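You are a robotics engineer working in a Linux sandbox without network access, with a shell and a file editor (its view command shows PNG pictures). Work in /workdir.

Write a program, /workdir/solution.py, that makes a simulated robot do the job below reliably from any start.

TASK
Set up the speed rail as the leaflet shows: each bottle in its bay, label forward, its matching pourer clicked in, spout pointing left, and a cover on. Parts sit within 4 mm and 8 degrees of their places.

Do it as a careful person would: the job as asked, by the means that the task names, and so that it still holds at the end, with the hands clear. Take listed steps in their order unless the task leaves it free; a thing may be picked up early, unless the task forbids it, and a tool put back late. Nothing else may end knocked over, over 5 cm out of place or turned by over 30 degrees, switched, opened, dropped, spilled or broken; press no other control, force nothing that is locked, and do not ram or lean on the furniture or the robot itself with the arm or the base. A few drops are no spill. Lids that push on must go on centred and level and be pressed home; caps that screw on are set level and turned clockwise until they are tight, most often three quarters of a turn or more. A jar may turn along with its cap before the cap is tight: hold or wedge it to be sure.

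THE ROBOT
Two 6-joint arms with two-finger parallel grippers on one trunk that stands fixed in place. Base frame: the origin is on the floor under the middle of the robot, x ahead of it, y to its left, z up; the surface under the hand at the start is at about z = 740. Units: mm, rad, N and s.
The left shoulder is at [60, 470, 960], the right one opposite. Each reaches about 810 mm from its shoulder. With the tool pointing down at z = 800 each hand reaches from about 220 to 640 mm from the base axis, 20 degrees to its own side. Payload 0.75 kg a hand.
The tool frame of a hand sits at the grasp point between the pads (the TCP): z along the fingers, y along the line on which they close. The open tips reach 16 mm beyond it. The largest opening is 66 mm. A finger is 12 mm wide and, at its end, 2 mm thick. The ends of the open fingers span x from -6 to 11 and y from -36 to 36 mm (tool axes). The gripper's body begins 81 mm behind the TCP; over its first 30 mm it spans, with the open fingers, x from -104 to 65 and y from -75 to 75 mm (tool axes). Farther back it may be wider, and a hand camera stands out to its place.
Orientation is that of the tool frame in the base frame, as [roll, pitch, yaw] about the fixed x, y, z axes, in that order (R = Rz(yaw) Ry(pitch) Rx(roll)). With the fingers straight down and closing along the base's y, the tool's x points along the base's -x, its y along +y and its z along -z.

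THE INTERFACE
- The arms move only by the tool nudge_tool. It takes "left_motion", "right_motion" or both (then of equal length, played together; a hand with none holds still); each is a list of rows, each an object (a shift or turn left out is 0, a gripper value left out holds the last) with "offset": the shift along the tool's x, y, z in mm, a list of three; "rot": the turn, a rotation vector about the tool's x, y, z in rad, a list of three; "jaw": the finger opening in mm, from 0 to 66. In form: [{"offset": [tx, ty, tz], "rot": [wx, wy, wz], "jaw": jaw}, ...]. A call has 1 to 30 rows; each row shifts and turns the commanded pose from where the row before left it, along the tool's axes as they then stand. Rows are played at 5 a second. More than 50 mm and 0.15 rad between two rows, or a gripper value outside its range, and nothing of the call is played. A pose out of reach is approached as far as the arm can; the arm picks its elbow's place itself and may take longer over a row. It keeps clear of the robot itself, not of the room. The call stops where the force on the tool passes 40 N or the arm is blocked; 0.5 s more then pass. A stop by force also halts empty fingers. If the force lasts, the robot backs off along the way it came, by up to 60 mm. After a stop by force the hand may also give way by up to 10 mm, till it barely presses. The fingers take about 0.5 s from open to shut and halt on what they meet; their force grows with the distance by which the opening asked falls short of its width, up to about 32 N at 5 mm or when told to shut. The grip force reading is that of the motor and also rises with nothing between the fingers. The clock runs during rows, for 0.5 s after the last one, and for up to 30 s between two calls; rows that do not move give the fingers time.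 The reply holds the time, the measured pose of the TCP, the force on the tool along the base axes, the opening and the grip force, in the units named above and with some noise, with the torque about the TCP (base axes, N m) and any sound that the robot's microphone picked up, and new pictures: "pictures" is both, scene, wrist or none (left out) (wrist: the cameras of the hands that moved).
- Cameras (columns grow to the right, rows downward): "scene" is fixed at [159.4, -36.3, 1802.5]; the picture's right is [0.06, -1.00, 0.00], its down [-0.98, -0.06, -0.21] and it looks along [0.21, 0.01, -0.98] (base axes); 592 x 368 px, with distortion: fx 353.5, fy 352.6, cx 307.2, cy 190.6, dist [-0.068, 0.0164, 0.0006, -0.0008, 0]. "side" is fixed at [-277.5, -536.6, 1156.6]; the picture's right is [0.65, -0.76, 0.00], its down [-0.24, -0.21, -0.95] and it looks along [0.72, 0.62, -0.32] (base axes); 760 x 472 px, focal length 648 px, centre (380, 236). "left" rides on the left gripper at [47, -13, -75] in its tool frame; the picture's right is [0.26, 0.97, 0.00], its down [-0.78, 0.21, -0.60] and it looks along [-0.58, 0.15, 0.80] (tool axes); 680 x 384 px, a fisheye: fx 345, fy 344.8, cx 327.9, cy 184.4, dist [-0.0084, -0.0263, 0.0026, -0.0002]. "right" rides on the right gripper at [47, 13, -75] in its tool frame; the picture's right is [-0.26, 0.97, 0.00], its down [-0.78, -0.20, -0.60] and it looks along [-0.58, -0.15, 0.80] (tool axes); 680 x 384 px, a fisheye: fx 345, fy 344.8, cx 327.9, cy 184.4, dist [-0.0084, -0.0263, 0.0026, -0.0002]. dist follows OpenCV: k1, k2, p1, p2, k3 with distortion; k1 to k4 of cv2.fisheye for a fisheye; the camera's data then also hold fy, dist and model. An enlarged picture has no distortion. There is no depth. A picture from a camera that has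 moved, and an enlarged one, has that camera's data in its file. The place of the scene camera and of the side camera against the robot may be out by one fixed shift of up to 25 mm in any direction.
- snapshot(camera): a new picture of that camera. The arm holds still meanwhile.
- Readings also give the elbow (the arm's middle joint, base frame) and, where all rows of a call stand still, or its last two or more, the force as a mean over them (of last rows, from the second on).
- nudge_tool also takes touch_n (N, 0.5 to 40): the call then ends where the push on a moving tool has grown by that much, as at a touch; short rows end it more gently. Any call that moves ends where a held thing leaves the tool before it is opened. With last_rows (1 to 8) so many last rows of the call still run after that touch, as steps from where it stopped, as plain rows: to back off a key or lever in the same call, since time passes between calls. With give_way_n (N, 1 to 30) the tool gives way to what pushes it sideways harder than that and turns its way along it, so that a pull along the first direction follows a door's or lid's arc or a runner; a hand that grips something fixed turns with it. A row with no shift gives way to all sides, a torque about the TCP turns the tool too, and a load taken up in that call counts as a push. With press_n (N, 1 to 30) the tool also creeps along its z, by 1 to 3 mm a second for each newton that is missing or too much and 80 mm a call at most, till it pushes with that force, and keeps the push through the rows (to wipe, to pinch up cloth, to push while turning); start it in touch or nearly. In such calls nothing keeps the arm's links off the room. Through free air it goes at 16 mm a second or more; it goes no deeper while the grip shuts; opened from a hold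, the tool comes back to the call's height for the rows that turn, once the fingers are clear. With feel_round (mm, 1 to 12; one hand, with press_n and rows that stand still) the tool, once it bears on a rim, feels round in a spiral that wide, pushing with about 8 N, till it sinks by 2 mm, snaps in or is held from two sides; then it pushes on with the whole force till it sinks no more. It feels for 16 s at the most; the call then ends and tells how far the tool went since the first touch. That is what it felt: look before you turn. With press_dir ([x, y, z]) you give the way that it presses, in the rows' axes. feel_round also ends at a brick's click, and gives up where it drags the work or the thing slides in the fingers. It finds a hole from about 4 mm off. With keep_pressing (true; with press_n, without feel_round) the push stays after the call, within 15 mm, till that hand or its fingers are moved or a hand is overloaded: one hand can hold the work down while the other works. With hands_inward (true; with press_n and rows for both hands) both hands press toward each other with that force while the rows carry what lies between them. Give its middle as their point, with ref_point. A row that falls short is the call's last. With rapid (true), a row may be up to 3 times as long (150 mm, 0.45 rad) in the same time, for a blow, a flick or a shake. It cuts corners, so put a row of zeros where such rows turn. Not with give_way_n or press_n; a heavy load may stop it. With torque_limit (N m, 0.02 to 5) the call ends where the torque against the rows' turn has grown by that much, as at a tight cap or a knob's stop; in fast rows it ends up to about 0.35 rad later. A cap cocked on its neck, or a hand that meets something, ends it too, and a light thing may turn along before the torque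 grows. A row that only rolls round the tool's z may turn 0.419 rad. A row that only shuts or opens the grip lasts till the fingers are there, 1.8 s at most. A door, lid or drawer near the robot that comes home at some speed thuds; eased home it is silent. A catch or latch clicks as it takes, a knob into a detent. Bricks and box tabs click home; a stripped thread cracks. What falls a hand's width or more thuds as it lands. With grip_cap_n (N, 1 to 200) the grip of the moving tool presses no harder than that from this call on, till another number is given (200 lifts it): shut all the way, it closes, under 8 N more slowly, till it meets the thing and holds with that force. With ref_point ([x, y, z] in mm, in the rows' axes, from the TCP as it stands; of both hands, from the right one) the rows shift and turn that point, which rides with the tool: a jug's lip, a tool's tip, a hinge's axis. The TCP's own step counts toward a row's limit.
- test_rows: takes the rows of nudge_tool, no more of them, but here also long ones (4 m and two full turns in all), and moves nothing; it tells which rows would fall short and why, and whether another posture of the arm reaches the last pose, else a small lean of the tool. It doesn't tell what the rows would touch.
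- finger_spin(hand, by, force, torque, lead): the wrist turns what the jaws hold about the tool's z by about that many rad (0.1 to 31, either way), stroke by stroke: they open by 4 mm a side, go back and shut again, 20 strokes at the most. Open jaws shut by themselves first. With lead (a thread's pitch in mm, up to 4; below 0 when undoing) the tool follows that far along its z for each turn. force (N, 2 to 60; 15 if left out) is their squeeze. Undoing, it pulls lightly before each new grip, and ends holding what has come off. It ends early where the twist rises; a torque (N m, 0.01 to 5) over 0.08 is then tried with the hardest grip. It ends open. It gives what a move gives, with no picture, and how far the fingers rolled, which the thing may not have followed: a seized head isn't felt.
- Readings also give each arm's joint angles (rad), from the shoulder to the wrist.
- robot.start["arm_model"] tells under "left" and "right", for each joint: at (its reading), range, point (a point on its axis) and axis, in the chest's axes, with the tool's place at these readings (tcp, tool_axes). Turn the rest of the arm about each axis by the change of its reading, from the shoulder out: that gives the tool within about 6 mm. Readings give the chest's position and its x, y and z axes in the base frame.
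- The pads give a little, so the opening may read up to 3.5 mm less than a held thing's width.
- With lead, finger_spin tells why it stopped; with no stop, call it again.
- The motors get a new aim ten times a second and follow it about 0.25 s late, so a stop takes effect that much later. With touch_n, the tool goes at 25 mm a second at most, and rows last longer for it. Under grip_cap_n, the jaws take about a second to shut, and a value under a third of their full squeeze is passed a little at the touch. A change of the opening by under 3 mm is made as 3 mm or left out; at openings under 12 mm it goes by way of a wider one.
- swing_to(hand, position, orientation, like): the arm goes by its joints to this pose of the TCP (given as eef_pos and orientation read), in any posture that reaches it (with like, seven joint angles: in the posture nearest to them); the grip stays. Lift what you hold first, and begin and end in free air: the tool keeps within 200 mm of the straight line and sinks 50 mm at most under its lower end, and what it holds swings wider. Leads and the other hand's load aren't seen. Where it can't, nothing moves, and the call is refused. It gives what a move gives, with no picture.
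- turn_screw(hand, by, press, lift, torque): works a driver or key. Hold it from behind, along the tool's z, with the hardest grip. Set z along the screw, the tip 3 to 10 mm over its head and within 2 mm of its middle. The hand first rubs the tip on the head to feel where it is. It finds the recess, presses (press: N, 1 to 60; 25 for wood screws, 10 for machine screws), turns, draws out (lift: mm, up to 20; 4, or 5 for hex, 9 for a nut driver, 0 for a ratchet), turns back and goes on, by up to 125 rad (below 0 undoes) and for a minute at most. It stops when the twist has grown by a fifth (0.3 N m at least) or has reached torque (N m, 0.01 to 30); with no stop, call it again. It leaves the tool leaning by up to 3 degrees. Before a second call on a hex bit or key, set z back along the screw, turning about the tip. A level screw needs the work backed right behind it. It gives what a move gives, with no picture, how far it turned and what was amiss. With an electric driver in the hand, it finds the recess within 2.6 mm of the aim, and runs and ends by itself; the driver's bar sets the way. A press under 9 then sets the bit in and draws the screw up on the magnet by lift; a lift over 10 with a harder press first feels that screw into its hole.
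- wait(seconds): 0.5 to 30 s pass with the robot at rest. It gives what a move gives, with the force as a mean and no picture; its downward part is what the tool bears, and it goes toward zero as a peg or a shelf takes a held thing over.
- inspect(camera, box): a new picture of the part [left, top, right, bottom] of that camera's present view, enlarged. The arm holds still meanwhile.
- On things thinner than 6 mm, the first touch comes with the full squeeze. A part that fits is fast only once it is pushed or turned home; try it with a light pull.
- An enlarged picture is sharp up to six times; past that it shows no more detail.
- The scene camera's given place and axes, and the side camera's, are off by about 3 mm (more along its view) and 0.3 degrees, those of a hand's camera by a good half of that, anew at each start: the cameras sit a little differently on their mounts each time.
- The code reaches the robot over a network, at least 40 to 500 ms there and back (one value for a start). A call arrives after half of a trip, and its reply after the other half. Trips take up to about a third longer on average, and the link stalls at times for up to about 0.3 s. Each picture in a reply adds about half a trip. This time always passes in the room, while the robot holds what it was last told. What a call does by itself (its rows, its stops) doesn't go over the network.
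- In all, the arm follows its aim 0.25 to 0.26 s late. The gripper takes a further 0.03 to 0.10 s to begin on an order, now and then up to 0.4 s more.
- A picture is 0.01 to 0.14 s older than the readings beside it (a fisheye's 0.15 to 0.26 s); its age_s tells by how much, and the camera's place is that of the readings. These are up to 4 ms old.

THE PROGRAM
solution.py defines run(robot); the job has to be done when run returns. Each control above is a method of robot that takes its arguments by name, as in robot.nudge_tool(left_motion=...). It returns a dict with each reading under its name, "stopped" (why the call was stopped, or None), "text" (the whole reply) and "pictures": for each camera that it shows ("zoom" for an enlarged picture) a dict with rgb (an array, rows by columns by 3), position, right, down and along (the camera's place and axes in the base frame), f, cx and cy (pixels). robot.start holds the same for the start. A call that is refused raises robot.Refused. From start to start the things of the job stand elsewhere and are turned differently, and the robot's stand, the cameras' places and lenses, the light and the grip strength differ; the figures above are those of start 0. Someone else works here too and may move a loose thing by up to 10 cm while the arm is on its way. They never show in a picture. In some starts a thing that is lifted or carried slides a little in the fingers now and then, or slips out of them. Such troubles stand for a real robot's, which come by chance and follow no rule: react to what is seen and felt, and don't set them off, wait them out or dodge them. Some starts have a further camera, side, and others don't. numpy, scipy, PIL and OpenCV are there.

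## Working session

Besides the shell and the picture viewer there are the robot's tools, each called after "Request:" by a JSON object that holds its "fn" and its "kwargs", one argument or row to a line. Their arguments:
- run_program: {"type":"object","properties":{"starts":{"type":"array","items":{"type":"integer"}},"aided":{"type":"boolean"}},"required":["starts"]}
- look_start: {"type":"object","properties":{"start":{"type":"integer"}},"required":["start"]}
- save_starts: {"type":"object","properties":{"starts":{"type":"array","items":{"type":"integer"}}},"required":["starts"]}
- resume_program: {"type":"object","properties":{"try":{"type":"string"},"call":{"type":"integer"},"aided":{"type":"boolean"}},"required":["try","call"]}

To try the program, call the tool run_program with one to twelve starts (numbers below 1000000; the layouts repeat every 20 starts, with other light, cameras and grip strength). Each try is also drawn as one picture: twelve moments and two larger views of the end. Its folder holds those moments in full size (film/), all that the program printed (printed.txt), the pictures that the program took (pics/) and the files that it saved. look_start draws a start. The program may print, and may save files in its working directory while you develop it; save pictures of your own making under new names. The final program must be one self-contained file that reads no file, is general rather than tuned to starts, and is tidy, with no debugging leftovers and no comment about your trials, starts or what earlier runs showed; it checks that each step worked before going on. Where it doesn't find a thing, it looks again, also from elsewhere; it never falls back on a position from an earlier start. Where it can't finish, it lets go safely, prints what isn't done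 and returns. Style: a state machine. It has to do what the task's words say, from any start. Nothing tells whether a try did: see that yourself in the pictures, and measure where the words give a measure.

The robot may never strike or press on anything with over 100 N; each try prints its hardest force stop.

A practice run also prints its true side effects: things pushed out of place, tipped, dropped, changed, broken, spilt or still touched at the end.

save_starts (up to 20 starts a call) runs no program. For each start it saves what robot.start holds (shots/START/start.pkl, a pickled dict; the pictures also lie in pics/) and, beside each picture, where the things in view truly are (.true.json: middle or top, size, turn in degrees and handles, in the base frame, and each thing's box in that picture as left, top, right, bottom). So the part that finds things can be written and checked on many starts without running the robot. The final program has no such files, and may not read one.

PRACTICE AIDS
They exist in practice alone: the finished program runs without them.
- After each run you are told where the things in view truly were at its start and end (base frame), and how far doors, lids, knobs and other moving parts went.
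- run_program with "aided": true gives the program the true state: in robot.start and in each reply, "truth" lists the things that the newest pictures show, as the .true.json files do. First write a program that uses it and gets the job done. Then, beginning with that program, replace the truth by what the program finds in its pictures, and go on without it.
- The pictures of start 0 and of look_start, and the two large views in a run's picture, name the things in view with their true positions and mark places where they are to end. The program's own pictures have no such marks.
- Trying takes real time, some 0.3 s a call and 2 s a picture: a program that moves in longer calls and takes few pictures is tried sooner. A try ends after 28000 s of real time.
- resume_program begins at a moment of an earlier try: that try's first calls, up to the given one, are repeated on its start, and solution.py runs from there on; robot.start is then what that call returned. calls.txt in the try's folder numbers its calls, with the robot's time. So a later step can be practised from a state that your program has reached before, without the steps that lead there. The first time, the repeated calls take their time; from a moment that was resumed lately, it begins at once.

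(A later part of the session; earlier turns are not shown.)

```bash
cd /workdir; cat src/40_bench.py src/50_plan.py
```

```text
# ----------------------------------------------------------------- the bench

DECK = (-126, 0, 0, 300, 900, 0, 845)   # the robot's own deck and arm bases, as solids
ARM_BASES = [(60, y, 0, 0, 0, 80, 1030) for y in (470, -470)]


def gaps(points, solids):
    """Distances from points to upright solids (x, y, heading, half x, half y, rounding, top)."""
    x, y, heading, half_x, half_y, rounding, top = np.array(solids, np.float32).T
    points = points.astype(np.float32)[..., None]
    dx, dy, above = points[..., 0, :] - x, points[..., 1, :] - y, points[..., 2, :] - top
    along = np.maximum(np.abs(dx * np.cos(heading) + dy * np.sin(heading)) - half_x, 0)
    across = np.maximum(np.abs(dy * np.cos(heading) - dx * np.sin(heading)) - half_y, 0)
    beside = np.sqrt(along ** 2 + across ** 2) - rounding
    return np.sqrt(np.maximum(beside, 0) ** 2 + np.maximum(above, 0) ** 2) + np.minimum(np.maximum(beside, above), 0)


def slab(pose, x, y, half_x, half_y, top):
    return (*pose([x, y, 0])[:2], pose.heading, half_x, half_y, 0, top)


def corners(solid):
    x, y, heading, half_x, half_y, rounding, top = solid
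    out = radial(np.radians(np.arange(15, 360, 30.0)))
    rim = upright((x, y, 0), heading)(np.sign(out) * [half_x, half_y, 0] + rounding * out)
    return np.r_[rim + TABLE * UP, rim + top * UP]


class Bench:
    """Where everything stands, as the overhead camera finds it."""

    LEVEL = [10, 10, 0.3, 0.003, 0.003, 0.05]   # the doubt about something that stands on the table

    def __init__(self, robot):
        self.robot = robot
        self.correction = Pose()
        self.rail = self.leaflet = self.block = None
        self.parts = [Part(kind, bay) for kind in (BOTTLE, POURER, COVER) for bay in range(len(DRINKS))]

    def of(self, kind):
        return [part for part in self.parts if part.kind is kind]

    def goal(self, part):
        """Where the part belongs: in its bay, or on the part under it."""
        kind = part.kind
        if kind is BOTTLE:
            place = self.rail([0, BAY_PITCH * (2 - part.bay), 0])
        else:
            place = self.under(part).pose.p
        return upright([*place[:2], kind.seat], self.rail.heading + (kind.facing or 0))

    def under(self, part):
        return self.of(BOTTLE if part.kind is POURER else POURER)[part.bay]

    def stack(self, part):
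        """The part and those that share its bay."""
        return [other for other in self.parts if other is part or part.in_bay and other.in_bay and other.bay == part.bay]

    def holes(self):
        return [self.block([0, HOLE_PITCH * k, 0]) for k in range(-2, 3)] if self.block else []

    def fixtures(self):
        solids = [slab(self.rail, 0, 0, 40, 215, RAIL_TOP), slab(self.rail, 0, 0, 12, 235, TABLE + 8),
                  slab(self.rail, 0, 930, 400, 500, TABLE + 110)]   # the last is the set next door
        for share in np.arange(8) / 8:
            solids.append(slab(self.leaflet, LEAFLET_DEPTH, 0, LEAFLET_DEPTH * (1 - share), LEAFLET_WIDTH / 2,
                               TABLE + LEAFLET_HEIGHT * (share + 1 / 8)))
        return solids + ([slab(self.block, 0, 0, 22, 128, BLOCK_TOP)] if self.block else [])

    def solids(self, without=()):
        standing = [part for part in self.parts if part.pose and part not in without]
        return [DECK, *ARM_BASES, (0, 0, 0, 2000, 2000, 0, TABLE), *self.fixtures(),
                *(solid for part in standing for solid in part.kind.solids(part.pose.p))]

    # looking from above

    def look(self, point, radius):
        whole = View(self.robot.start["pictures"]["scene"], self.correction)
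        half = radius * whole.scale(point) * whole.size / whole.size[1]
        box = zoom_box(whole.project(point), np.maximum(half, whole.size / 12), whole.size)
        return View(self.robot.inspect(camera="scene", box=box)["pictures"]["zoom"], self.correction)

    def find_rail(self):
        middle = upright([500, 0, RAIL_TOP])
        loose = [20, 20, 20, 0.006, 0.006, 0.05]
        for radius, turns in ((340, 10), (480, 40)):
            match = find(self.look(middle.p, radius), RAIL, middle, 0.7 * radius, 6, loose, np.radians(range(-turns, turns + 1, 2)))
            view = self.look(match.pose.p, 230)
            match = fit(view, RAIL, match.pose, loose, 10)
            if match.support() > 0.4:
                self.rail = match.pose
                return view
        raise Trouble("the rail is not in sight")

    def find_leaflet(self):
        behind = self.rail @ Pose([130, 0, TABLE - RAIL_TOP])
        view = self.look(behind([80, 0, 130]), 330)
        match = find(view, LEAFLET, behind, 130, 7, [20, 20, 5, 0.01, 0.03, 0.1], np.radians(range(-20, 21, 2)))
        self.leaflet = upright(match.pose.p, match.pose.heading) if match.support() > 0.4 else behind.shifted([-50, 0, 0])

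    def find_block(self):
        if self.block:
            view = self.look(self.block.p, 150)
            match = fit(view, BLOCK, self.block, self.LEVEL, 2)
        if not self.block or match.support("side") < 0.5:
            front = self.rail @ Pose([-150, 50, BLOCK_TOP - RAIL_TOP])
            view = self.look(front.p, 330)
            view.mask(corners(self.fixtures()[0]))
            view.mask(corners(slab(self.rail, -390, 0, 100, 500, TABLE)))
            match = find(view, BLOCK, front, 270, 6, self.LEVEL, np.radians(range(-60, 61, 4)), 5)
            view = self.look(match.pose.p, 150)
            match = fit(view, BLOCK, match.pose, self.LEVEL, 5)
        found = match.support("side") > 0.4 and match.support("seat") > 0.2
        self.block = upright([*match.pose.p[:2], BLOCK_TOP], match.pose.heading) if found else None
        return view

    def standing(self, kind, views, count):
        """The best matches for parts that stand on the table, each with the picture that shows it."""
        grid = self.rail(np.array([(x, y, TABLE - RAIL_TOP) for x in range(-280, 260, 3) for y in range(-390, 460, 3)]))
        middles = grid + kind.grip / 2 * UP
        owners = np.argmin([np.abs(view.project(middles) / view.size - 0.5).max(1) for view in views], 0)
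        scores = np.zeros(len(grid))
        for k in np.unique(owners):
            scores[owners == k] = search(views[k], kind.plain, Pose(), grid[owners == k], 3)
        found = [(views[owners[k]], fit(views[owners[k]], kind.plain, Pose(grid[k]), self.LEVEL, 4))
                 for k in best_places(scores, grid, count + 2, 2 * kind.bulk[0][0] - 4) if scores[k] > kind.least_score]
        return [(view, match) for view, match in found if match.support() > kind.least_support][:count]

    def assign(self, parts, found):
        """Tell which match is which part, by colour and by where the parts stood before."""
        costs = np.zeros((len(found), len(parts)))
        for row, (view, match) in zip(costs, found):
            row += [min(norm(match.pose.p - part.pose.p), 100) / 1e4 if part.pose else 0.01 for part in parts]
            if parts[0].kind is not COVER:
                row += parts[0].kind.colour_misfits(view, match.pose)[[part.bay for part in parts]]
        matches = {parts[column]: found[row][1] for row, column in zip(*linear_sum_assignment(costs))}
        for part in parts:
            if part not in matches:
                part.pose = part.pose if part.hidden else None
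            elif not part.pose or norm(matches[part].pose.p - part.pose.p) > 6:
                part.pose, part.doubt, part.studied = upright(matches[part].pose.p), math.pi, False
                if part.kind is not COVER:
                    view = self.look(part.pose([0, 0, part.kind.grip / 2]), 80)
                    place = fit(view, part.kind.plain, part.pose, self.LEVEL, 2).pose.p
                    heading, part.doubt = part.kind.turn_of(view, upright(place), part.bay)
                    part.pose = upright(place, heading)

    def survey(self, views=None):
        """Find the parts that are not in the rail yet, in these pictures or from above."""
        loose = {kind: [part for part in self.of(kind) if not part.in_bay] for kind in (BOTTLE, POURER, COVER)}
        view = self.find_block()
        pourers = [fit(view, POURER.plain, Pose(hole), self.LEVEL, 3) for hole in self.holes()]
        self.assign(loose[POURER], [(view, match) for match in pourers if match.support("flange") > 0.4])
        views = views or [self.look(self.rail([x, y, 0]), 170) for x in (-180, 0, 180) for y in (-260, 30, 320)]
        for kind in (BOTTLE, COVER):
            if loose[kind]:
                hiding = [solid for part in self.parts if part.pose and (part.in_bay or part.kind is not kind and kind is COVER)
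                          for solid in part.kind.solids(part.pose.p)]
                for view, solid in itertools.product(views, self.fixtures()[:2] + self.fixtures()[3:] + hiding):
                    view.mask(corners(solid))
                self.assign(loose[kind], self.standing(kind, views, len(loose[kind])))


# ------------------------------------------------------------------ planning

LEANS = np.radians([0, 12, 24, 34, 44, 54])
HEADINGS = np.radians(np.arange(0, 360, 10))
SHIFTED = (np.arange(len(HEADINGS))[:, None] + np.arange(len(HEADINGS))) % len(HEADINGS)
MOVE_COST, NO_WAY = 8.0, 1000.0
HAND_BALLS = np.array([(x, y, -85.5, 13) for x in (-4, 13) for y in range(-64, 65, 16)]
                      + [(46, y, -85, 18) for y in (-20, 0, 20)]
                      + [(-14, 0, -114, 30), (-50, 0, -112, 24), (-80, 0, -110, 32)]
                      + [(-10, 0, z, 42) for z in (-150, -180, -210)])


def hand_balls(opening, stride=1):
    """The hand as centres and radii in the tool's frame."""
    fingers = np.concatenate(finger_points(opening))[::stride]
    return np.r_[fingers, HAND_BALLS[:, :3]], np.r_[np.full(len(fingers), stride - 1.0), HAND_BALLS[:, 3]]


def stance_pose(values):
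    return Pose(values[:3], tool_axes(*values[3:]))


class Router:
    """Finds free ways for one arm. Its nodes are x, y, z, heading and lean."""

    METRIC = np.array([1, 1, 1, 200, 200])

    def __init__(self, arm, solids, opening):
        self.arm, self.solids = arm, solids
        centres, radii = hand_balls(opening, 4)
        self.centres, self.radii = np.r_[centres, arm.load()], np.r_[radii, np.zeros(len(arm.load()))]

    def node(self, pose):
        heading, lean = stance(pose)
        bearing = math.atan2(*(pose.p - self.arm.shoulder)[1::-1])
        return np.array([*pose.p, bearing + wrap(heading - bearing), lean])

    def room(self, pose):
        """The joints' leeway, and the arm's distance from each solid."""
        q = self.arm.solve(pose)
        room = (gaps(pose(self.centres), self.solids) - self.radii[:, None]).min(0)
        if q is not None:
            forearm = np.linspace(*self.arm.chain(q)[1][2:4], 7)
            room = np.minimum(room, gaps(forearm, self.solids).min(0) - 50)
        return self.arm.leeway(q), room

    def route(self, start, goal):
        ends = np.array([self.node(start), self.node(goal)])
        limits = [self.room(stance_pose(end)) for end in ends]
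        for margin in (45, 22, 10):
            def free(node):
                leeway, room = self.room(stance_pose(node))
                eased = [limit[1] - 1 + 0.3 * max(0, norm(node[:3] - end[:3]) - 50) for end, limit in zip(ends, limits)]
                return leeway > min(0.09, *(limit[0] - 0.01 for limit in limits)) and (room > np.minimum(margin, np.minimum(*eased))).all()

            nodes = self.search(np.array([*ends, *filter(free, self.detours(ends))]), free)
            if nodes is not None:
                return nodes
        raise Blocked("no free way")

    def detours(self, ends):
        random = np.random.default_rng(0)
        raised = [end + [0, 0, rise, 0, 0] for end in ends for rise in (40, 80, 130, 190, 260)]
        shares = random.uniform(-0.1, 1.1, (120, 1))
        scattered = ends[0] + shares * (ends[1] - ends[0]) + random.normal(size=(120, 5)) * [70, 70, 0, 0.4, 0.2]
        scattered[:, 2] = random.uniform(ends[:, 2].min(), 1150, 120)
        if self.arm.held:
            scattered[:, 4] = ends[:, 4].mean()
        return np.r_[raised, scattered]

    def search(self, nodes, free):
        """The shortest way from the first node to the second; legs are checked only as needed."""
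        lengths = norm((nodes[:, None] - nodes) * self.METRIC)
        costs, checked = lengths + 60, set()
        for _ in range(250):
            before = dijkstra(costs, indices=1, return_predecessors=True)[1]
            if before[0] < 0:
                break
            way = [0]
            while way[-1] != 1:
                way.append(before[way[-1]])
            for a, b in itertools.pairwise(way):
                if (a, b) not in checked:
                    steps = np.linspace(nodes[a], nodes[b], int(lengths[a, b] / 15) + 2)[1:-1]
                    if not all(map(free, [*steps[2::4], *np.delete(steps, np.s_[2::4], 0)])):
                        costs[a, b] = costs[b, a] = np.inf
                        break
                    checked.add((a, b))
            else:
                return nodes[way]
        return None


class Station:
    """A place for a part, and how well each arm can hold the part there at each lean and heading."""

    def __init__(self, arms, kind, place, groups, shunned, offset=0.0):
        self.place, self.offset = place, offset
        holds = [kind.hold(Pose(place), heading + offset, lean) for lean in LEANS for heading in HEADINGS]
        centres, radii = hand_balls(kind.opening)
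        effort = np.full((len(arms), len(holds)), NO_WAY)
        for (a, arm), (k, hold) in itertools.product(enumerate(arms), enumerate(holds)):
            q = arm.solve(hold)
            if arm.leeway(q) > 0.04:
                leeway = min(arm.leeway(arm.solve(pose)) for pose in (hold, backed(hold), hold.shifted(kind.lift * UP)))
                heading, lean = stance(hold)
                if leeway > 0.04:
                    effort[a, k] = (0.2 / leeway) ** 2 + 12 * (lean - 0.25) ** 2
                if place[0] < 330 and (gaps(arm.chain(q - arm.errors[:6])[0](centres), [DECK])[:, 0] < radii + 5).any():
                    effort[a, k] += 40
                for other, pose in shunned:
                    if other is arm and norm(pose.p - hold.p) < 30 and norm(pose.since(hold)[3:]) < 0.35:
                        effort[a, k] += 25
        self.effort = effort.reshape(len(arms), len(LEANS), -1)
        usable = np.flatnonzero(effort.min(0) < NO_WAY)
        hands = np.array([np.r_[holds[k](centres), backed(holds[k])(centres[::3])] for k in usable])
        room = np.full((len(groups), len(holds)), 99.0)
        for row, solids in zip(room, groups):
            near = [solid for solid in solids if gaps(place - 300 * UP, [solid])[0] < 300]
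            if near and len(usable):
                row[usable] = (gaps(hands, near).min(2) - np.r_[radii, radii[::3]]).min(1)
            if solids is not groups[0] and near and gaps(place - 300 * UP, near).min() < kind.bulk[0][0] + 2:
                row[:] = 0
        self.room = room.reshape(len(groups), len(LEANS), -1)

    def costs(self, groups):
        room = self.room[groups].min(0)
        return (self.effort + np.where(room > 1.5, (14 / np.maximum(room, 1.5)) ** 2, NO_WAY)).reshape(-1, len(HEADINGS))


class Move:
    """One trip of a part: the arm, its stance at the start, and the part's pose at the end."""

    def __init__(self, part, arm, heading, lean, target, to_bay):
        self.part, self.arm, self.heading, self.lean = part, arm, heading, lean
        self.target, self.to_bay = target, to_bay
        self.origin, self.from_bay = part.pose, part.in_bay
        self.seated = None   # the tool's pose with the part set down

    def hold(self):
        return self.part.kind.hold(self.part.pose, self.heading, self.lean)


class Planner:
    """Chooses the order of the parts of one kind, and the moves that bring each to its place.

    A part may have to be set down on the way, to change hands or to be turned further.
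    The solids come in groups: what stays, each part where it is, each part where it belongs.
    """

    def __init__(self, bench, arms, parts, shunned):
        self.bench, self.arms, self.parts, self.kind = bench, arms, parts, parts[0].kind
        self.goals = [bench.goal(part) for part in parts]
        places = [part.pose.p for part in parts] + [goal.p for goal in self.goals]
        groups = [bench.solids(without=parts)] + [self.kind.solids(place) for place in places]
        offsets = [0] * len(parts) + [goal.heading - part.pose.heading for part, goal in zip(parts, self.goals)]
        stations = [Station(arms, self.kind, place, groups, shunned, offset)
                    for place, offset in itertools.zip_longest(places + self.spots(), offsets, fillvalue=0)]
        self.stations, self.stops = stations[:len(places)], stations[len(places):]
        self.order = functools.cache(self.order)

    def spots(self):
        """Places to set a part down in between."""
        if self.kind is POURER:
            return self.bench.holes()
        grid = self.bench.rail(np.array([(x, y, TABLE - RAIL_TOP) for x in range(-225, -60, 10) for y in range(-300, 300, 10)]))
        solids = [solid for solid in self.bench.solids() if solid[-1] > TABLE]
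        free = gaps(grid, solids).min(1) - self.kind.bulk[0][0]
        stretch = np.max([norm((grid - arm.shoulder)[:, :2]) for arm in self.arms], 0)
        scores = np.where(free > 14, 500 + np.minimum(free, 45) - 0.4 * stretch, 0)
        return [grid[k] for k in best_places(scores, grid, 6, 45) if scores[k] > 0]

    def trip(self, k, left):
        """The cost of getting part k to its goal while these parts are left, and the first move."""
        count = len(self.parts)
        groups = [0] + [1 + j if j in left else 1 + count + j for j in range(count) if j != k]
        stations = [self.stations[count + k], self.stations[k], *self.stops]
        costs = np.array([station.costs(groups) for station in stations])
        turning = MOVE_COST + 0.3 * np.abs(wrap(HEADINGS))
        legs = (costs[:, None, :, None] + costs[:, :, SHIFTED]).min((2, 4)) + turning   # from, to, turn
        if self.kind is POURER:
            legs[0] = NO_WAY   # it is not set into its bottle in between
        rest = np.full((len(stations), len(HEADINGS)), NO_WAY)   # by station and turn so far
        rest[0, :1 if self.kind.facing else None] = 0
        for _ in range(2):
            rest = np.minimum(rest, (legs[:, :, None] + rest[:, SHIFTED]).min((1, 3)))
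        stop, shift = np.unravel_index((legs[1] + rest).argmin(), rest.shape)
        grip, step = np.unravel_index((costs[1] + costs[stop][:, SHIFTED[shift]]).argmin(), costs[1].shape)
        target = upright(stations[stop].place, self.parts[k].pose.heading + HEADINGS[shift] + stations[stop].offset)
        move = Move(self.parts[k], self.arms[grip // len(LEANS)], HEADINGS[step], LEANS[grip % len(LEANS)], target,
                    stop == 0 or stop == 1 and self.parts[k].in_bay)
        return min(NO_WAY, legs[1, stop, shift] + rest[stop, shift]), move

    def order(self, left):
        """The least total cost for the parts left, the cost of the first of them, and its first move."""
        options = []
        for k in left:
            cost, move = self.trip(k, left)
            later = self.order(left - {k})[0] if len(left) > 1 else 0
            options.append((cost + 0.999 * later, cost, move))
        return min(options, key=lambda option: option[0])

    def first_move(self):
        _, cost, move = self.order(frozenset(range(len(self.parts))))
        return move if cost < NO_WAY else None
```

```bash
cd /workdir; cat src/60_job.py; cat dev/rec.py dev/main.py dev/mk.sh dev/lib.py dev/sk.py dev/ed.py
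```

```text
# ------------------------------------------------------------------- the job

class Job:
    """The state machine: each state is a method that returns the next one."""

    def __init__(self, robot):
        self.robot = robot
        self.arms = [Arm(robot, "left"), Arm(robot, "right")]
        self.bench = Bench(robot)
        self.shunned = []   # arms and tool poses that gave trouble
        self.move = None

    # getting about

    def travel(self, arm, goal, jaw=None):
        """Go to the goal by a free way, easing into each leg and out of it."""
        router = Router(arm, self.bench.solids(), max(arm.opening, jaw or 0))
        poses = []
        for a, b in itertools.pairwise(router.route(arm.pose, goal)):
            count = math.ceil(norm((b - a) * [1, 1, 1, 300, 300]) / (22 if arm.held else 30)) + 1
            poses += [stance_pose(a + (b - a) * (1 - math.cos(math.pi * k / count)) / 2) for k in range(1, count + 1)]
        arm.lag = np.zeros(6)
        arm.follow(poses[:-1] + [goal], jaw)

    def parking(self, arm):
        return Pose([170, 700 * arm.side, 1120], tool_axes(1.1 * arm.side, 0))

    def park(self, arm):
        if norm(arm.pose.p - self.parking(arm).p) > 60:
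            self.travel(arm, self.parking(arm), OPEN)

    def reachable(self, arm, poses, clear):
        """Which of the tool poses the arm can take with room to spare."""
        router = Router(arm, self.bench.solids(), arm.opening if arm.held else OPEN)
        return [k for k, pose in enumerate(poses) if arm.leeway(arm.solve(pose)) > 0.1 and router.room(pose)[1].min() > clear]

    # looking with a hand

    def sight(self, arm, part):
        """Find the part from where the hand is."""
        kind = part.kind
        view = arm.look(part.pose([0, 0, kind.middle]), kind.size)
        if arm.held:
            view.mask(arm.pose(arm.load()))
        found = kind.locate(view, part.pose, part.bay, part.in_bay, 12)
        if found:
            part.update(found[0].pose, found[1])
        note("sight", found and np.degrees(found[1]), vs_truth(part))
        return found

    def study(self, arm, part, near):
        """Look at the part from one good viewpoint after another until its pose is sure."""
        kind, point = part.kind, part.pose([0, 0, part.kind.middle])
        asides = (-0.37, 0.37) if arm.held else (0.0,)
        poses = [arm.viewpoint(point, heading, lean, kind.distance, aside)
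                 for heading in HEADINGS[::2] for lean in LEANS[:5] for aside in asides]
        poses = [poses[k] for k in self.reachable(arm, poses, 15)]
        eyes = np.array([pose(arm.mount.p) for pose in poses]).reshape(-1, 3)
        hiding = gaps(np.linspace(point, eyes, 20), self.bench.solids(self.bench.stack(part))).min((0, 2), initial=99) < 15
        costs = 2.0 * hiding + [0.3 * norm(pose.since(near)[3:]) for pose in poses]
        seen = False
        for _ in range(min(3, len(poses))):
            k = (costs + kind.poor_view(part.pose, eyes)).argmin()
            costs += norm(eyes - eyes[k]) < 60
            self.travel(arm, poses[k], None if arm.held else OPEN)
            arm.rest()
            found = self.sight(arm, part)
            seen = seen or bool(found)
            if found and (found[1] < rad(4) or not kind.facing or arm.held):
                break
        return seen

    # states

    def prepare(self):
        for arm in self.arms:
            arm.glide(Pose([330, 330 * arm.side, 1120], tool_axes(0, 0)), 40)
            arm.swing(self.parking(arm))
        view = self.bench.find_rail()
        self.calibration = Calibration(self.arms, view, self.bench.rail)
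        self.bench.rail, self.bench.correction = self.calibration.rail(), self.calibration.scene_correction()
        self.bench.find_leaflet()
        self.bench.survey()
        return self.calibrate

    def calibrate(self):
        """Show the rail to each hand's camera from postures that differ as much as they can."""
        bench, calibration = self.bench, self.calibration
        for arm in self.arms:
            choices = [(point, arm.viewpoint(point, heading, lean, 300))
                       for point in bench.rail([(0, y * arm.side, 0) for y in (-90, 20, 130)])
                       for heading in np.radians(range(-100, 61, 20)) * arm.side for lean in LEANS[:4]]
            choices = [choices[k] for k in self.reachable(arm, [pose for _, pose in choices], 65)]
            postures = np.array([arm.solve(pose) for _, pose in choices])
            novelty = 9 - 0.01 * norm(postures - postures.mean(0))
            for _ in range(min(12, len(choices))):
                k = novelty.argmax()
                novelty = np.minimum(novelty, norm(postures - postures[k]))
                point, pose = choices[k]
                self.travel(arm, pose)
                arm.rest()
                calibration.add(arm, arm.look(point, 300))
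                if calibration.count(arm) >= 8:
                    break
            self.park(arm)
        calibration.refine()
        note("cal", norm(calibration.misfits(calibration.errors)), calibration.errors[3:9], [np.degrees(a.errors[:6]) for a in self.arms], [a.errors[6:9] for a in self.arms])
        if min(map(calibration.count, self.arms)) < 4:
            raise Trouble("the hands' cameras did not make out the rail")
        bench.rail, bench.correction = calibration.rail(), calibration.scene_correction()
        bench.find_leaflet()
        bench.block = None
        for part in bench.parts:
            part.pose = None
        return self.survey

    def survey(self):
        for arm in self.arms:
            self.park(arm)
        self.bench.survey()
        note("missing", [str(part) for part in self.bench.parts if not part.pose])
        return self.choose

    def choose(self):
        self.move = None
        left = [part for part in self.bench.parts if not part.done]
        if not left:
            return None
        kind = left[0].kind
        found = [part for part in left if part.kind is kind and part.pose]
        if kind is COVER:
            loose = [part for part in found if not part.in_bay]
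            for part, bay in zip(sorted(loose, key=lambda part: -part.pose.p[1]), sorted(part.bay for part in loose)):
                part.bay = bay
        self.move = move = Planner(self.bench, self.arms, found, self.shunned).first_move() if found else None
        if not move:
            raise Trouble(f"there is no way to go on with the {kind.name}s")
        note("MOVE", move.part, move.arm.name, np.degrees([wrap(move.heading), move.lean, wrap(move.target.heading - move.part.pose.heading)]), move.part.pose.p, move.target.p, move.to_bay)
        for arm in self.arms:
            if arm is not move.arm:
                self.park(arm)
        return self.examine if kind is BOTTLE and not move.part.studied else self.pick

    def examine(self):
        """Read off closely where a bottle's label faces, then plan again with that."""
        move = self.move
        if not self.study(move.arm, move.part, move.hold()):
            raise Trouble(f"the {move.part} is not where it was")
        move.part.studied = True
        return self.choose

    def pick(self):
        move = self.move
        arm, part, kind = move.arm, move.part, move.part.kind
        self.travel(arm, backed(move.hold()), kind.opening)
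        arm.settle(backed(move.hold()), 3)
        if not self.sight(arm, part):
            raise Trouble(f"the {part} is not where it was")
        hold, move.origin = move.hold(), part.pose
        self.shunned.append((arm, hold))
        arm.creep(backed(hold), hold)
        arm.settle(hold, 1.2, 4)
        note("at hold", arm.pose.p - hold.p)
        arm.grip(0, kind.squeeze)
        note("grip", arm.opening, arm.squeeze, arm.pose.p - hold.p, vs_truth(part))
        if abs(arm.opening - kind.width) > 2.5:
            raise Trouble(f"the {part} is not in the grip")
        arm.held, arm.in_hand = part, arm.pose.inverse() @ part.pose
        arm.in_hand.p[1] -= arm.in_hand([0, 0, kind.grip])[1]
        part.pose, part.hidden, part.in_bay = None, False, False
        arm.glide(hold.shifted(kind.lift * UP), 8, hold)
        note("lifted", arm.opening, arm.pose.p - hold.p)
        self.shunned.pop()
        return self.carry

    def regard_load(self, arm):
        """Measure how the part sits in the fingers."""
        part, kind = arm.held, arm.held.kind
        if abs(arm.opening - kind.width) > 4:
            raise Trouble(f"the {part} has slipped")
        pose = arm.pose @ arm.in_hand
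        view = arm.look(pose([0, 0, kind.grip - 10]), kind.size)
        match = fit(view, kind.outline, pose, [2, 2, 2, 0.01, 0.01, 0.03] if kind is POURER else [2, 2, 2, 0.002, 0.002, 0.002], 3)
        sketch(view, kind.outline, match, "in hand " + kind.name)
        note("in hand", match.pose.p - pose.p, np.degrees(match.pose.since(pose)[3:]), "was", held_truth(part, pose), "now", held_truth(part, match.pose))
        arm.in_hand = arm.pose.inverse() @ match.pose

    def carry(self):
        move = self.move
        arm, part, kind = move.arm, move.part, move.part.kind
        if move.to_bay and kind is not BOTTLE:
            if not self.study(arm, self.bench.under(part), move.target @ arm.in_hand.inverse()):
                raise Trouble(f"the {self.bench.under(part)} is not in sight")
            move.target = upright(self.bench.goal(part).p, move.target.heading)
        self.travel(arm, (move.target @ arm.in_hand.inverse()).shifted(kind.lift * UP))
        arm.rest()
        self.regard_load(arm)
        return self.insert

    def insert(self):
        """Lower the part into its place; where it lands on a rim, try again a little to each side."""
        move = self.move
        arm, kind = move.arm, move.part.kind
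        for shift in [0 * UP, *2.5 * radial(np.arange(4) * math.tau / 4), *4.5 * radial((np.arange(6) + 0.5) * math.tau / 6)]:
            move.seated = (move.target @ arm.in_hand.inverse()).shifted(shift)
            if arm.lower(move.seated, kind.lift, kind.entry + 4):
                return self.press
            note("STUCK", arm.pose.p - move.seated.p, arm.force)
            arm.glide(move.seated.shifted(kind.lift * UP), 8)
            self.regard_load(arm)
        raise Trouble(f"the {move.part} does not go into its place")

    def press(self):
        """Press the part home; a pourer goes into its bottle with a click."""
        move = self.move
        arm, clicks = move.arm, move.to_bay and move.part.kind is POURER
        arm.snapped = False
        for force in (7, 12, 16, 20, 24, 28, 8, 18, 26, 32) if clicks else (4,):
            arm.follow([move.seated], press=force)
            note("  press", force, arm.pose.p - move.seated.p, np.degrees(arm.pose.since(move.seated)[3:]), arm.force, sound())
            if arm.snapped:
                break
        if clicks and not arm.snapped:
            print(f"No click was heard from the {move.part}.")
        return self.release

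    def release(self):
        move = self.move
        arm, part, kind = move.arm, move.part, move.part.kind
        arm.follow([arm.pose], press=kind.weight)
        pose = arm.pose @ arm.in_hand
        part.pose, part.in_bay = upright([*pose.p[:2], move.target.p[2]], pose.heading), move.to_bay
        part.doubt, part.studied = rad(5), False
        arm.held, hold = None, arm.pose
        arm.grip(kind.opening + 4)
        arm.creep(hold, backed(hold), 20)
        return self.check

    def check(self):
        move = self.move
        part, kind = move.part, move.part.kind
        if not self.study(move.arm, part, move.arm.pose):
            part.in_bay = False
            raise Trouble(f"the {part} is not where it was set down")
        part.studied = True
        if part.in_bay:
            off = part.pose.since(self.bench.goal(part))
            note("CHECK", part, off[:3], np.degrees(off[5]), raw_truth(part))
            part.done = kind is POURER or (abs(off[5]) < rad(3.5) if kind is BOTTLE else off[2] < 3)
        return self.survey

    def recover(self):
        """Put back what is still in the hand, or let go and get clear."""
        move = self.move
        if not move:
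            return self.survey
        arm, part = move.arm, move.part
        if arm.held and abs(arm.opening - part.kind.width) < 4 and move.target is not move.origin:
            self.shunned.append((arm, move.target @ arm.in_hand.inverse()))
            move.target, move.to_bay = move.origin, move.from_bay
            return self.carry
        self.move = arm.held = None
        part.hidden = False
        arm.grip(max(arm.opening, part.kind.opening))
        if arm.leeway(arm.solve(backed(arm.pose))) > 0.02:
            arm.glide(backed(arm.pose))
        return self.survey

    def run(self):
        state, troubles = self.prepare, 0
        while state:
            try:
                state = state()
            except (Trouble, self.robot.Refused) as trouble:
                print(f"{state.__name__}: {trouble}")
                note("TROUBLE", state.__name__, trouble, REC.last["text"][:200].replace("\n", " | "), sound())
                troubles += 1
                state = self.recover if troubles < 8 and state not in (self.prepare, self.calibrate) else None
            keep(self, state)
        for part in self.bench.parts:
            if not part.done:
                print(f"Not done: the {part}.")


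import pickle, time, traceback
class Rec:
    """dev: logs every call"""
    def __init__(s, robot):
        global REC; REC=s
        s._r=robot; s.start=robot.start; s.Refused=robot.Refused; s.log=[]; s.f=open('out.txt','w'); s.tag=''; s.extra=[]; s.truth={}; s.n=0
    def __getattr__(s,name):
        def call(**k):
            o=getattr(s._r,name)(**k); s.last=o; s.n+=1
            s.log.append((name,s.tag,k,{a:b for a,b in o.items() if a!='pictures'}))
            for t in o.get('truth',[]): s.truth[t['name'] if t['name']!='dust cover' else (t['name'],round(t['centre'][0]/8),round(t['centre'][1]/8))]=t
            return o
        return call
    def say(s,*a): print(f'[{s.n}]',*[round(float(x),2) if isinstance(x,(float,np.floating)) else x for x in a],file=s.f,flush=True)
    def save(s): pickle.dump((s.start,s.log,s.extra),open('log.pkl','wb'))
def note(*a): REC.say(*a)
np.set_printoptions(precision=2, suppress=True, linewidth=200)
def pz(p): return None if p is None else (p.p,p.R)
def state_of(job):
    b=job.bench
    return dict(rail=pz(b.rail),leaflet=pz(b.leaflet),block=pz(b.block),corr=pz(b.correction),parts=[(pz(p.pose),p.doubt,p.in_bay,p.done) for p in b.parts],errors=[a.errors for a in job.arms],mounts=[pz(a.mount) for a in job.arms],lens=[a.lens for a in job.arms])
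def true_pose(part,T):
    k=part.kind
    if k is COVER:
        c=[t for t in T if t['name']=='dust cover']
        if not c or not part.pose: return None
        t=min(c,key=lambda t:norm(np.array(t['centre'])-part.pose([0,0,31])))
    else:
        nm=DRINKS[part.bay] if k is BOTTLE else ('blue','red','green','yellow','purple')[part.bay]
        c=[t for t in T if t['name'].startswith(nm) and t['name'].endswith(k.name)]
        if not c: return None
        t=c[0]
    h,a={'bottle':(80,-90),'pourer':(16.7,180),'cover':(31,0)}[k.name]
    p=upright(np.array(t['centre'],float)-[0,0,h],rad(t['yaw']+a)); p.tl=t['tilt']; return p
def vs_truth(part,T=None):
    t=true_pose(part,T or list(REC.truth.values()))
    if t is None or part.pose is None: return f'{part}: {None if part.pose is None else part.pose.p} no truth'
    return f'{part}: {part.pose.p-t.p} {np.degrees(wrap(part.pose.heading-t.heading)) if part.kind.facing else 0:.0f}±{np.degrees(part.doubt):.0f}'
import os
def sketch(view,outline,match,label=''):
    os.makedirs('sk',exist_ok=True)
    im=np.clip(view.image,0,255).astype(np.uint8); im[view.free==0]//=2
    px,n,ok=view.trace(outline,match.pose)
    for p in px[ok]: cv2.circle(im,tuple((p*8).astype(int).tolist()),10,(0,255,255),-1,cv2.LINE_AA,3)
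    txt=' '.join(f'{t}{match.support(t):.2f}' for t in dict.fromkeys(match.tags.tolist()))
    cv2.putText(im,f'{REC.n} {label}',(3,22),0,.8,(255,0,0),2); cv2.putText(im,txt,(3,im.shape[0]-8),0,.55,(255,0,255),2)
    k=len(os.listdir('sk')); cv2.imwrite(f'sk/{REC.n:04d}_{k}.jpg',im[...,::-1]); note('  see',label,txt)
    REC.extra.append((REC.n,label,pz(view.camera),pz(match.pose)))
import re
def latest(): return REC.last.get('truth') or []
def sound():
    m=re.findall(r'(?im)^.*(?:sound|click|thud|heard).*$',REC.last['text']); return ' '.join(m)[:150]
def raw_truth(part):
    t=true_pose(part,latest()); return None if t is None else (t.p.round(1).tolist(),round(float(np.degrees(t.heading)),1),t.tl)
def held_truth(part,pose):
    q=Part(part.kind,part.bay); q.pose=pose; t=true_pose(q,latest())
    return None if t is None else f'{pose.p-t.p} {np.degrees(wrap(pose.heading-t.heading)):.1f} tilt {t.tl}'
def peek(arm):
    if 'side' in REC.start['pictures'] and arm.held:
        v=View(REC.start['pictures']['side']); P=(arm.pose@arm.in_hand).p+[0,0,15]
        box=zoom_box(v.project(P),np.full(2,75*v.scale(P)),v.size); r=REC.inspect(camera='side',box=box)
        os.makedirs('sk',exist_ok=True); im=r['pictures']['zoom']['rgb'][...,::-1].copy(); cv2.putText(im,f'{REC.n} peek',(3,22),0,.8,(0,0,255),2); cv2.imwrite(f'sk/{REC.n:04d}_p.jpg',im)
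        note('peek',held_truth(arm.held,arm.pose@arm.in_hand))
def vs_truth(part,T=None):
    t=true_pose(part,T or latest())
    if t is None or part.pose is None: return f'{part}: {None if part.pose is None else part.pose.p} no truth'
    return f'{part}: {part.pose.p-t.p} {np.degrees(wrap(part.pose.heading-t.heading)) if part.kind.facing else 0:.0f}±{np.degrees(part.doubt):.0f}'
STATES={}
def keep(job,state):
    if job.bench.rail and state: STATES[REC.n]=(state.__name__,state_of(job))
def run(robot):
    robot=Rec(robot); job=Job(robot); T0=time.time()
    try: job.run()
    except Exception: note('CRASH',traceback.format_exc()); note(robot.last['text'][:300]); print('CRASH')
    finally:
        note('END wall',time.time()-T0,'rail',job.bench.rail.p,np.degrees(job.bench.rail.heading))
        robot.save(); pickle.dump(STATES,open('states.pkl','wb'))
#!/bin/bash
cd /workdir; cat src/[0-9]*.py dev/rec.py "$@" > solution.py
import glob, pickle, json, sys
sys.path.insert(0,'/workdir/dev')
import base as B
from plot import grid, plot
for _f in sorted(glob.glob('/workdir/src/[0-9]*.py')): exec(compile(open(_f).read(),_f,'exec'))
np.set_printoptions(precision=2, suppress=True, linewidth=200)
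def draw(view,outline,pose,im=None,S=1,col=(0,255,255)):
    if im is None: im=cv2.resize(np.clip(view.image,0,255).astype(np.uint8),None,fx=S,fy=S,interpolation=cv2.INTER_CUBIC)
    px,n,ok=view.trace(outline,pose)
    for p in px[ok]: cv2.circle(im,tuple(((p+.5)*S*8-4).astype(int).tolist()),8,col,-1,cv2.LINE_AA,3)
    return im
def crop(view,im,P,half,size=400,S=1):
    u,v=(view.project(np.array(P,float))+.5)*S; h=half*view.scale(np.array(P,float))*S
    M=np.array([[size/2/h,0,size/2-u*size/2/h],[0,size/2/h,size/2-v*size/2/h]])
    return cv2.warpAffine(im,M,(size,size),flags=cv2.INTER_CUBIC)
def shapefit(make,dims,obs,reach=(2,1,.5,.3,.3,.3),sd=None):
    """obs: list of (view,pose,spread); fits dims and poses together"""
    names=list(dims); x=np.array([dims[k] for k in names],float); x0=x.copy(); poses=[o[1] for o in obs]; n=len(x)
    sd=np.array([(sd or {}).get(k,2.) for k in names])
    for w in reach:
        H=np.zeros((n+6*len(obs),)*2); g=np.zeros(len(H)); H[:n,:n]=np.diag(sd**-2.); g[:n]=(x0-x)/sd**2
        O=make(**dict(zip(names,x))); Os=[make(**dict(zip(names,x+.01*e))) for e in np.eye(n)]; mets=[]
        for i,(v,p0,sp) in enumerate(obs):
            p=poses[i]; px,nn,ok=v.trace(O,p); width=max(w*v.scale(p.p)/1.5,.7)
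            J=np.zeros((len(px),len(H)))
            for k,o in enumerate(Os): J[:,k]=((v.trace(o,p)[0]-px)*nn).sum(1)/.01
            for k,e in enumerate(np.diag([.1]*3+[.001]*3)): J[:,n+6*i+k]=((v.trace(O,p.varied(e))[0]-px)*nn).sum(1)/e.sum()
            J=J[ok]; wh,st=v.edges(px[ok],nn[ok],3*width,O.shade[ok]); W=st*np.exp(-.5*(wh/width)**2); t=W.sum(1); m=t/(t+.15); a=(W*wh).sum(1)/np.maximum(t,1e-9)
            H+=(J.T*m)@J/width**2; g+=(J.T*m)@a/width**2
            s=slice(n+6*i,n+6*i+6); H[s,s]+=np.diag(np.array(sp)**-2.); g[s]-=p.since(p0)/np.array(sp)**2
            mets.append({k:round(float(np.minimum(t,1)[O.tags[ok]==k].mean()),2) for k in dict.fromkeys(O.tags[ok].tolist())})
        d=np.linalg.solve(H,g); x=x+d[:n]; poses=[p.varied(d[n+6*i:n+6*i+6]) for i,p in enumerate(poses)]
    return dict(zip(names,x.round(2).tolist())),poses,mets
def oldlog(run): return pickle.load(open(f'/workdir/runs/{run}/log.pkl','rb'))
class Stub:
    def __init__(s,start): s.start=start; s.next=None
    def inspect(s,**k): return s.next
def sketch(*a): pass
def note(*a): pass
def up(p): return None if p is None else Pose(*p)
class Run:
    def __init__(s,name):
        s.dir=f'/workdir/runs/{name}'; s.start,s.log,s.extra=pickle.load(open(s.dir+'/log.pkl','rb'))
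        fs=sorted(glob.glob(s.dir+'/pics/*_zoom.png'),key=lambda f:int(f.split('/')[-1].split('_')[0])); idx=[i+1 for i,e in enumerate(s.log) if e[0]=='inspect']
        s.files=dict(zip(idx,fs[-len(idx):]))
    def pic(s,n):
        f=s.files[n]; d=json.load(open(f[:-4]+'.json')); d=d.get('camera',d) if isinstance(d.get('camera'),dict) else d; d['rgb']=cv2.imread(f)[...,::-1].copy(); return d
    def view(s,n,corr=Pose()): return View(s.pic(n),corr)
    def state(s): return pickle.load(open(s.dir+'/state.pkl','rb'))
def bench_of(S,start=None):
    b=Bench(Stub(start)); b.rail,b.leaflet,b.block,b.correction=map(up,(S['rail'],S['leaflet'],S['block'],S['corr']))
    for p,(ps,d,i,dn) in zip(b.parts,S['parts']): p.pose,p.doubt,p.in_bay,p.done=up(ps),d,i,dn
    return b
def sights(runs,prefix):
    out=[]
    for run in runs:
        R=Run(run)
        for n,label,cam,ps in R.extra:
            if label.startswith(prefix) and n in R.files:
                v=R.view(n); v.camera=up(cam); o=R.log[n-1][3]; name=R.log[n-1][2]['camera']
                if name!='scene':
                    a=Arm(Stub(R.start),name); tool=v.camera@v.given.inverse()@Pose(o[name+'_eef_pos'],Rotation.from_euler('xyz',o[name+'_orientation']).as_matrix()) if name+'_eef_pos' in o else None
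                    if tool:
                        for f in finger_points(o[name+'_gripper_width']): v.mask(tool(f),2.5*v.scale(tool.p))
                out.append((run,n,label,v,up(ps),o.get('truth')))
    return out
import sys,glob,cv2,numpy as np
# usage: sk.py run first last [size] [cols]
run=sys.argv[1]; a,b=int(sys.argv[2]),int(sys.argv[3]); S=int(sys.argv[4]) if len(sys.argv)>4 else 380; C=int(sys.argv[5]) if len(sys.argv)>5 else 5
fs=[f for f in sorted(glob.glob(f'/workdir/runs/{run}/sk/*.jpg')) if a<=int(f.split('/')[-1][:4])<=b]
sys.path.insert(0,'/workdir/dev'); from plot import grid
def fitin(im): k=S/max(im.shape[:2]); return cv2.resize(im,None,fx=k,fy=k,interpolation=cv2.INTER_AREA)
grid([fitin(cv2.imread(f)) for f in fs],C); print(len(fs))
def sub(f,a,b,c=1):
    f='/workdir/src/'+f; s=open(f).read(); assert a in s,(f,a); open(f,'w').write(s.replace(a,b,c))
def between_(f,a,b,new):
    f='/workdir/src/'+f; s=open(f).read(); i=s.index(a); j=s.index(b,i) if b else len(s); open(f,'w').write(s[:i]+new+s[j:])
```

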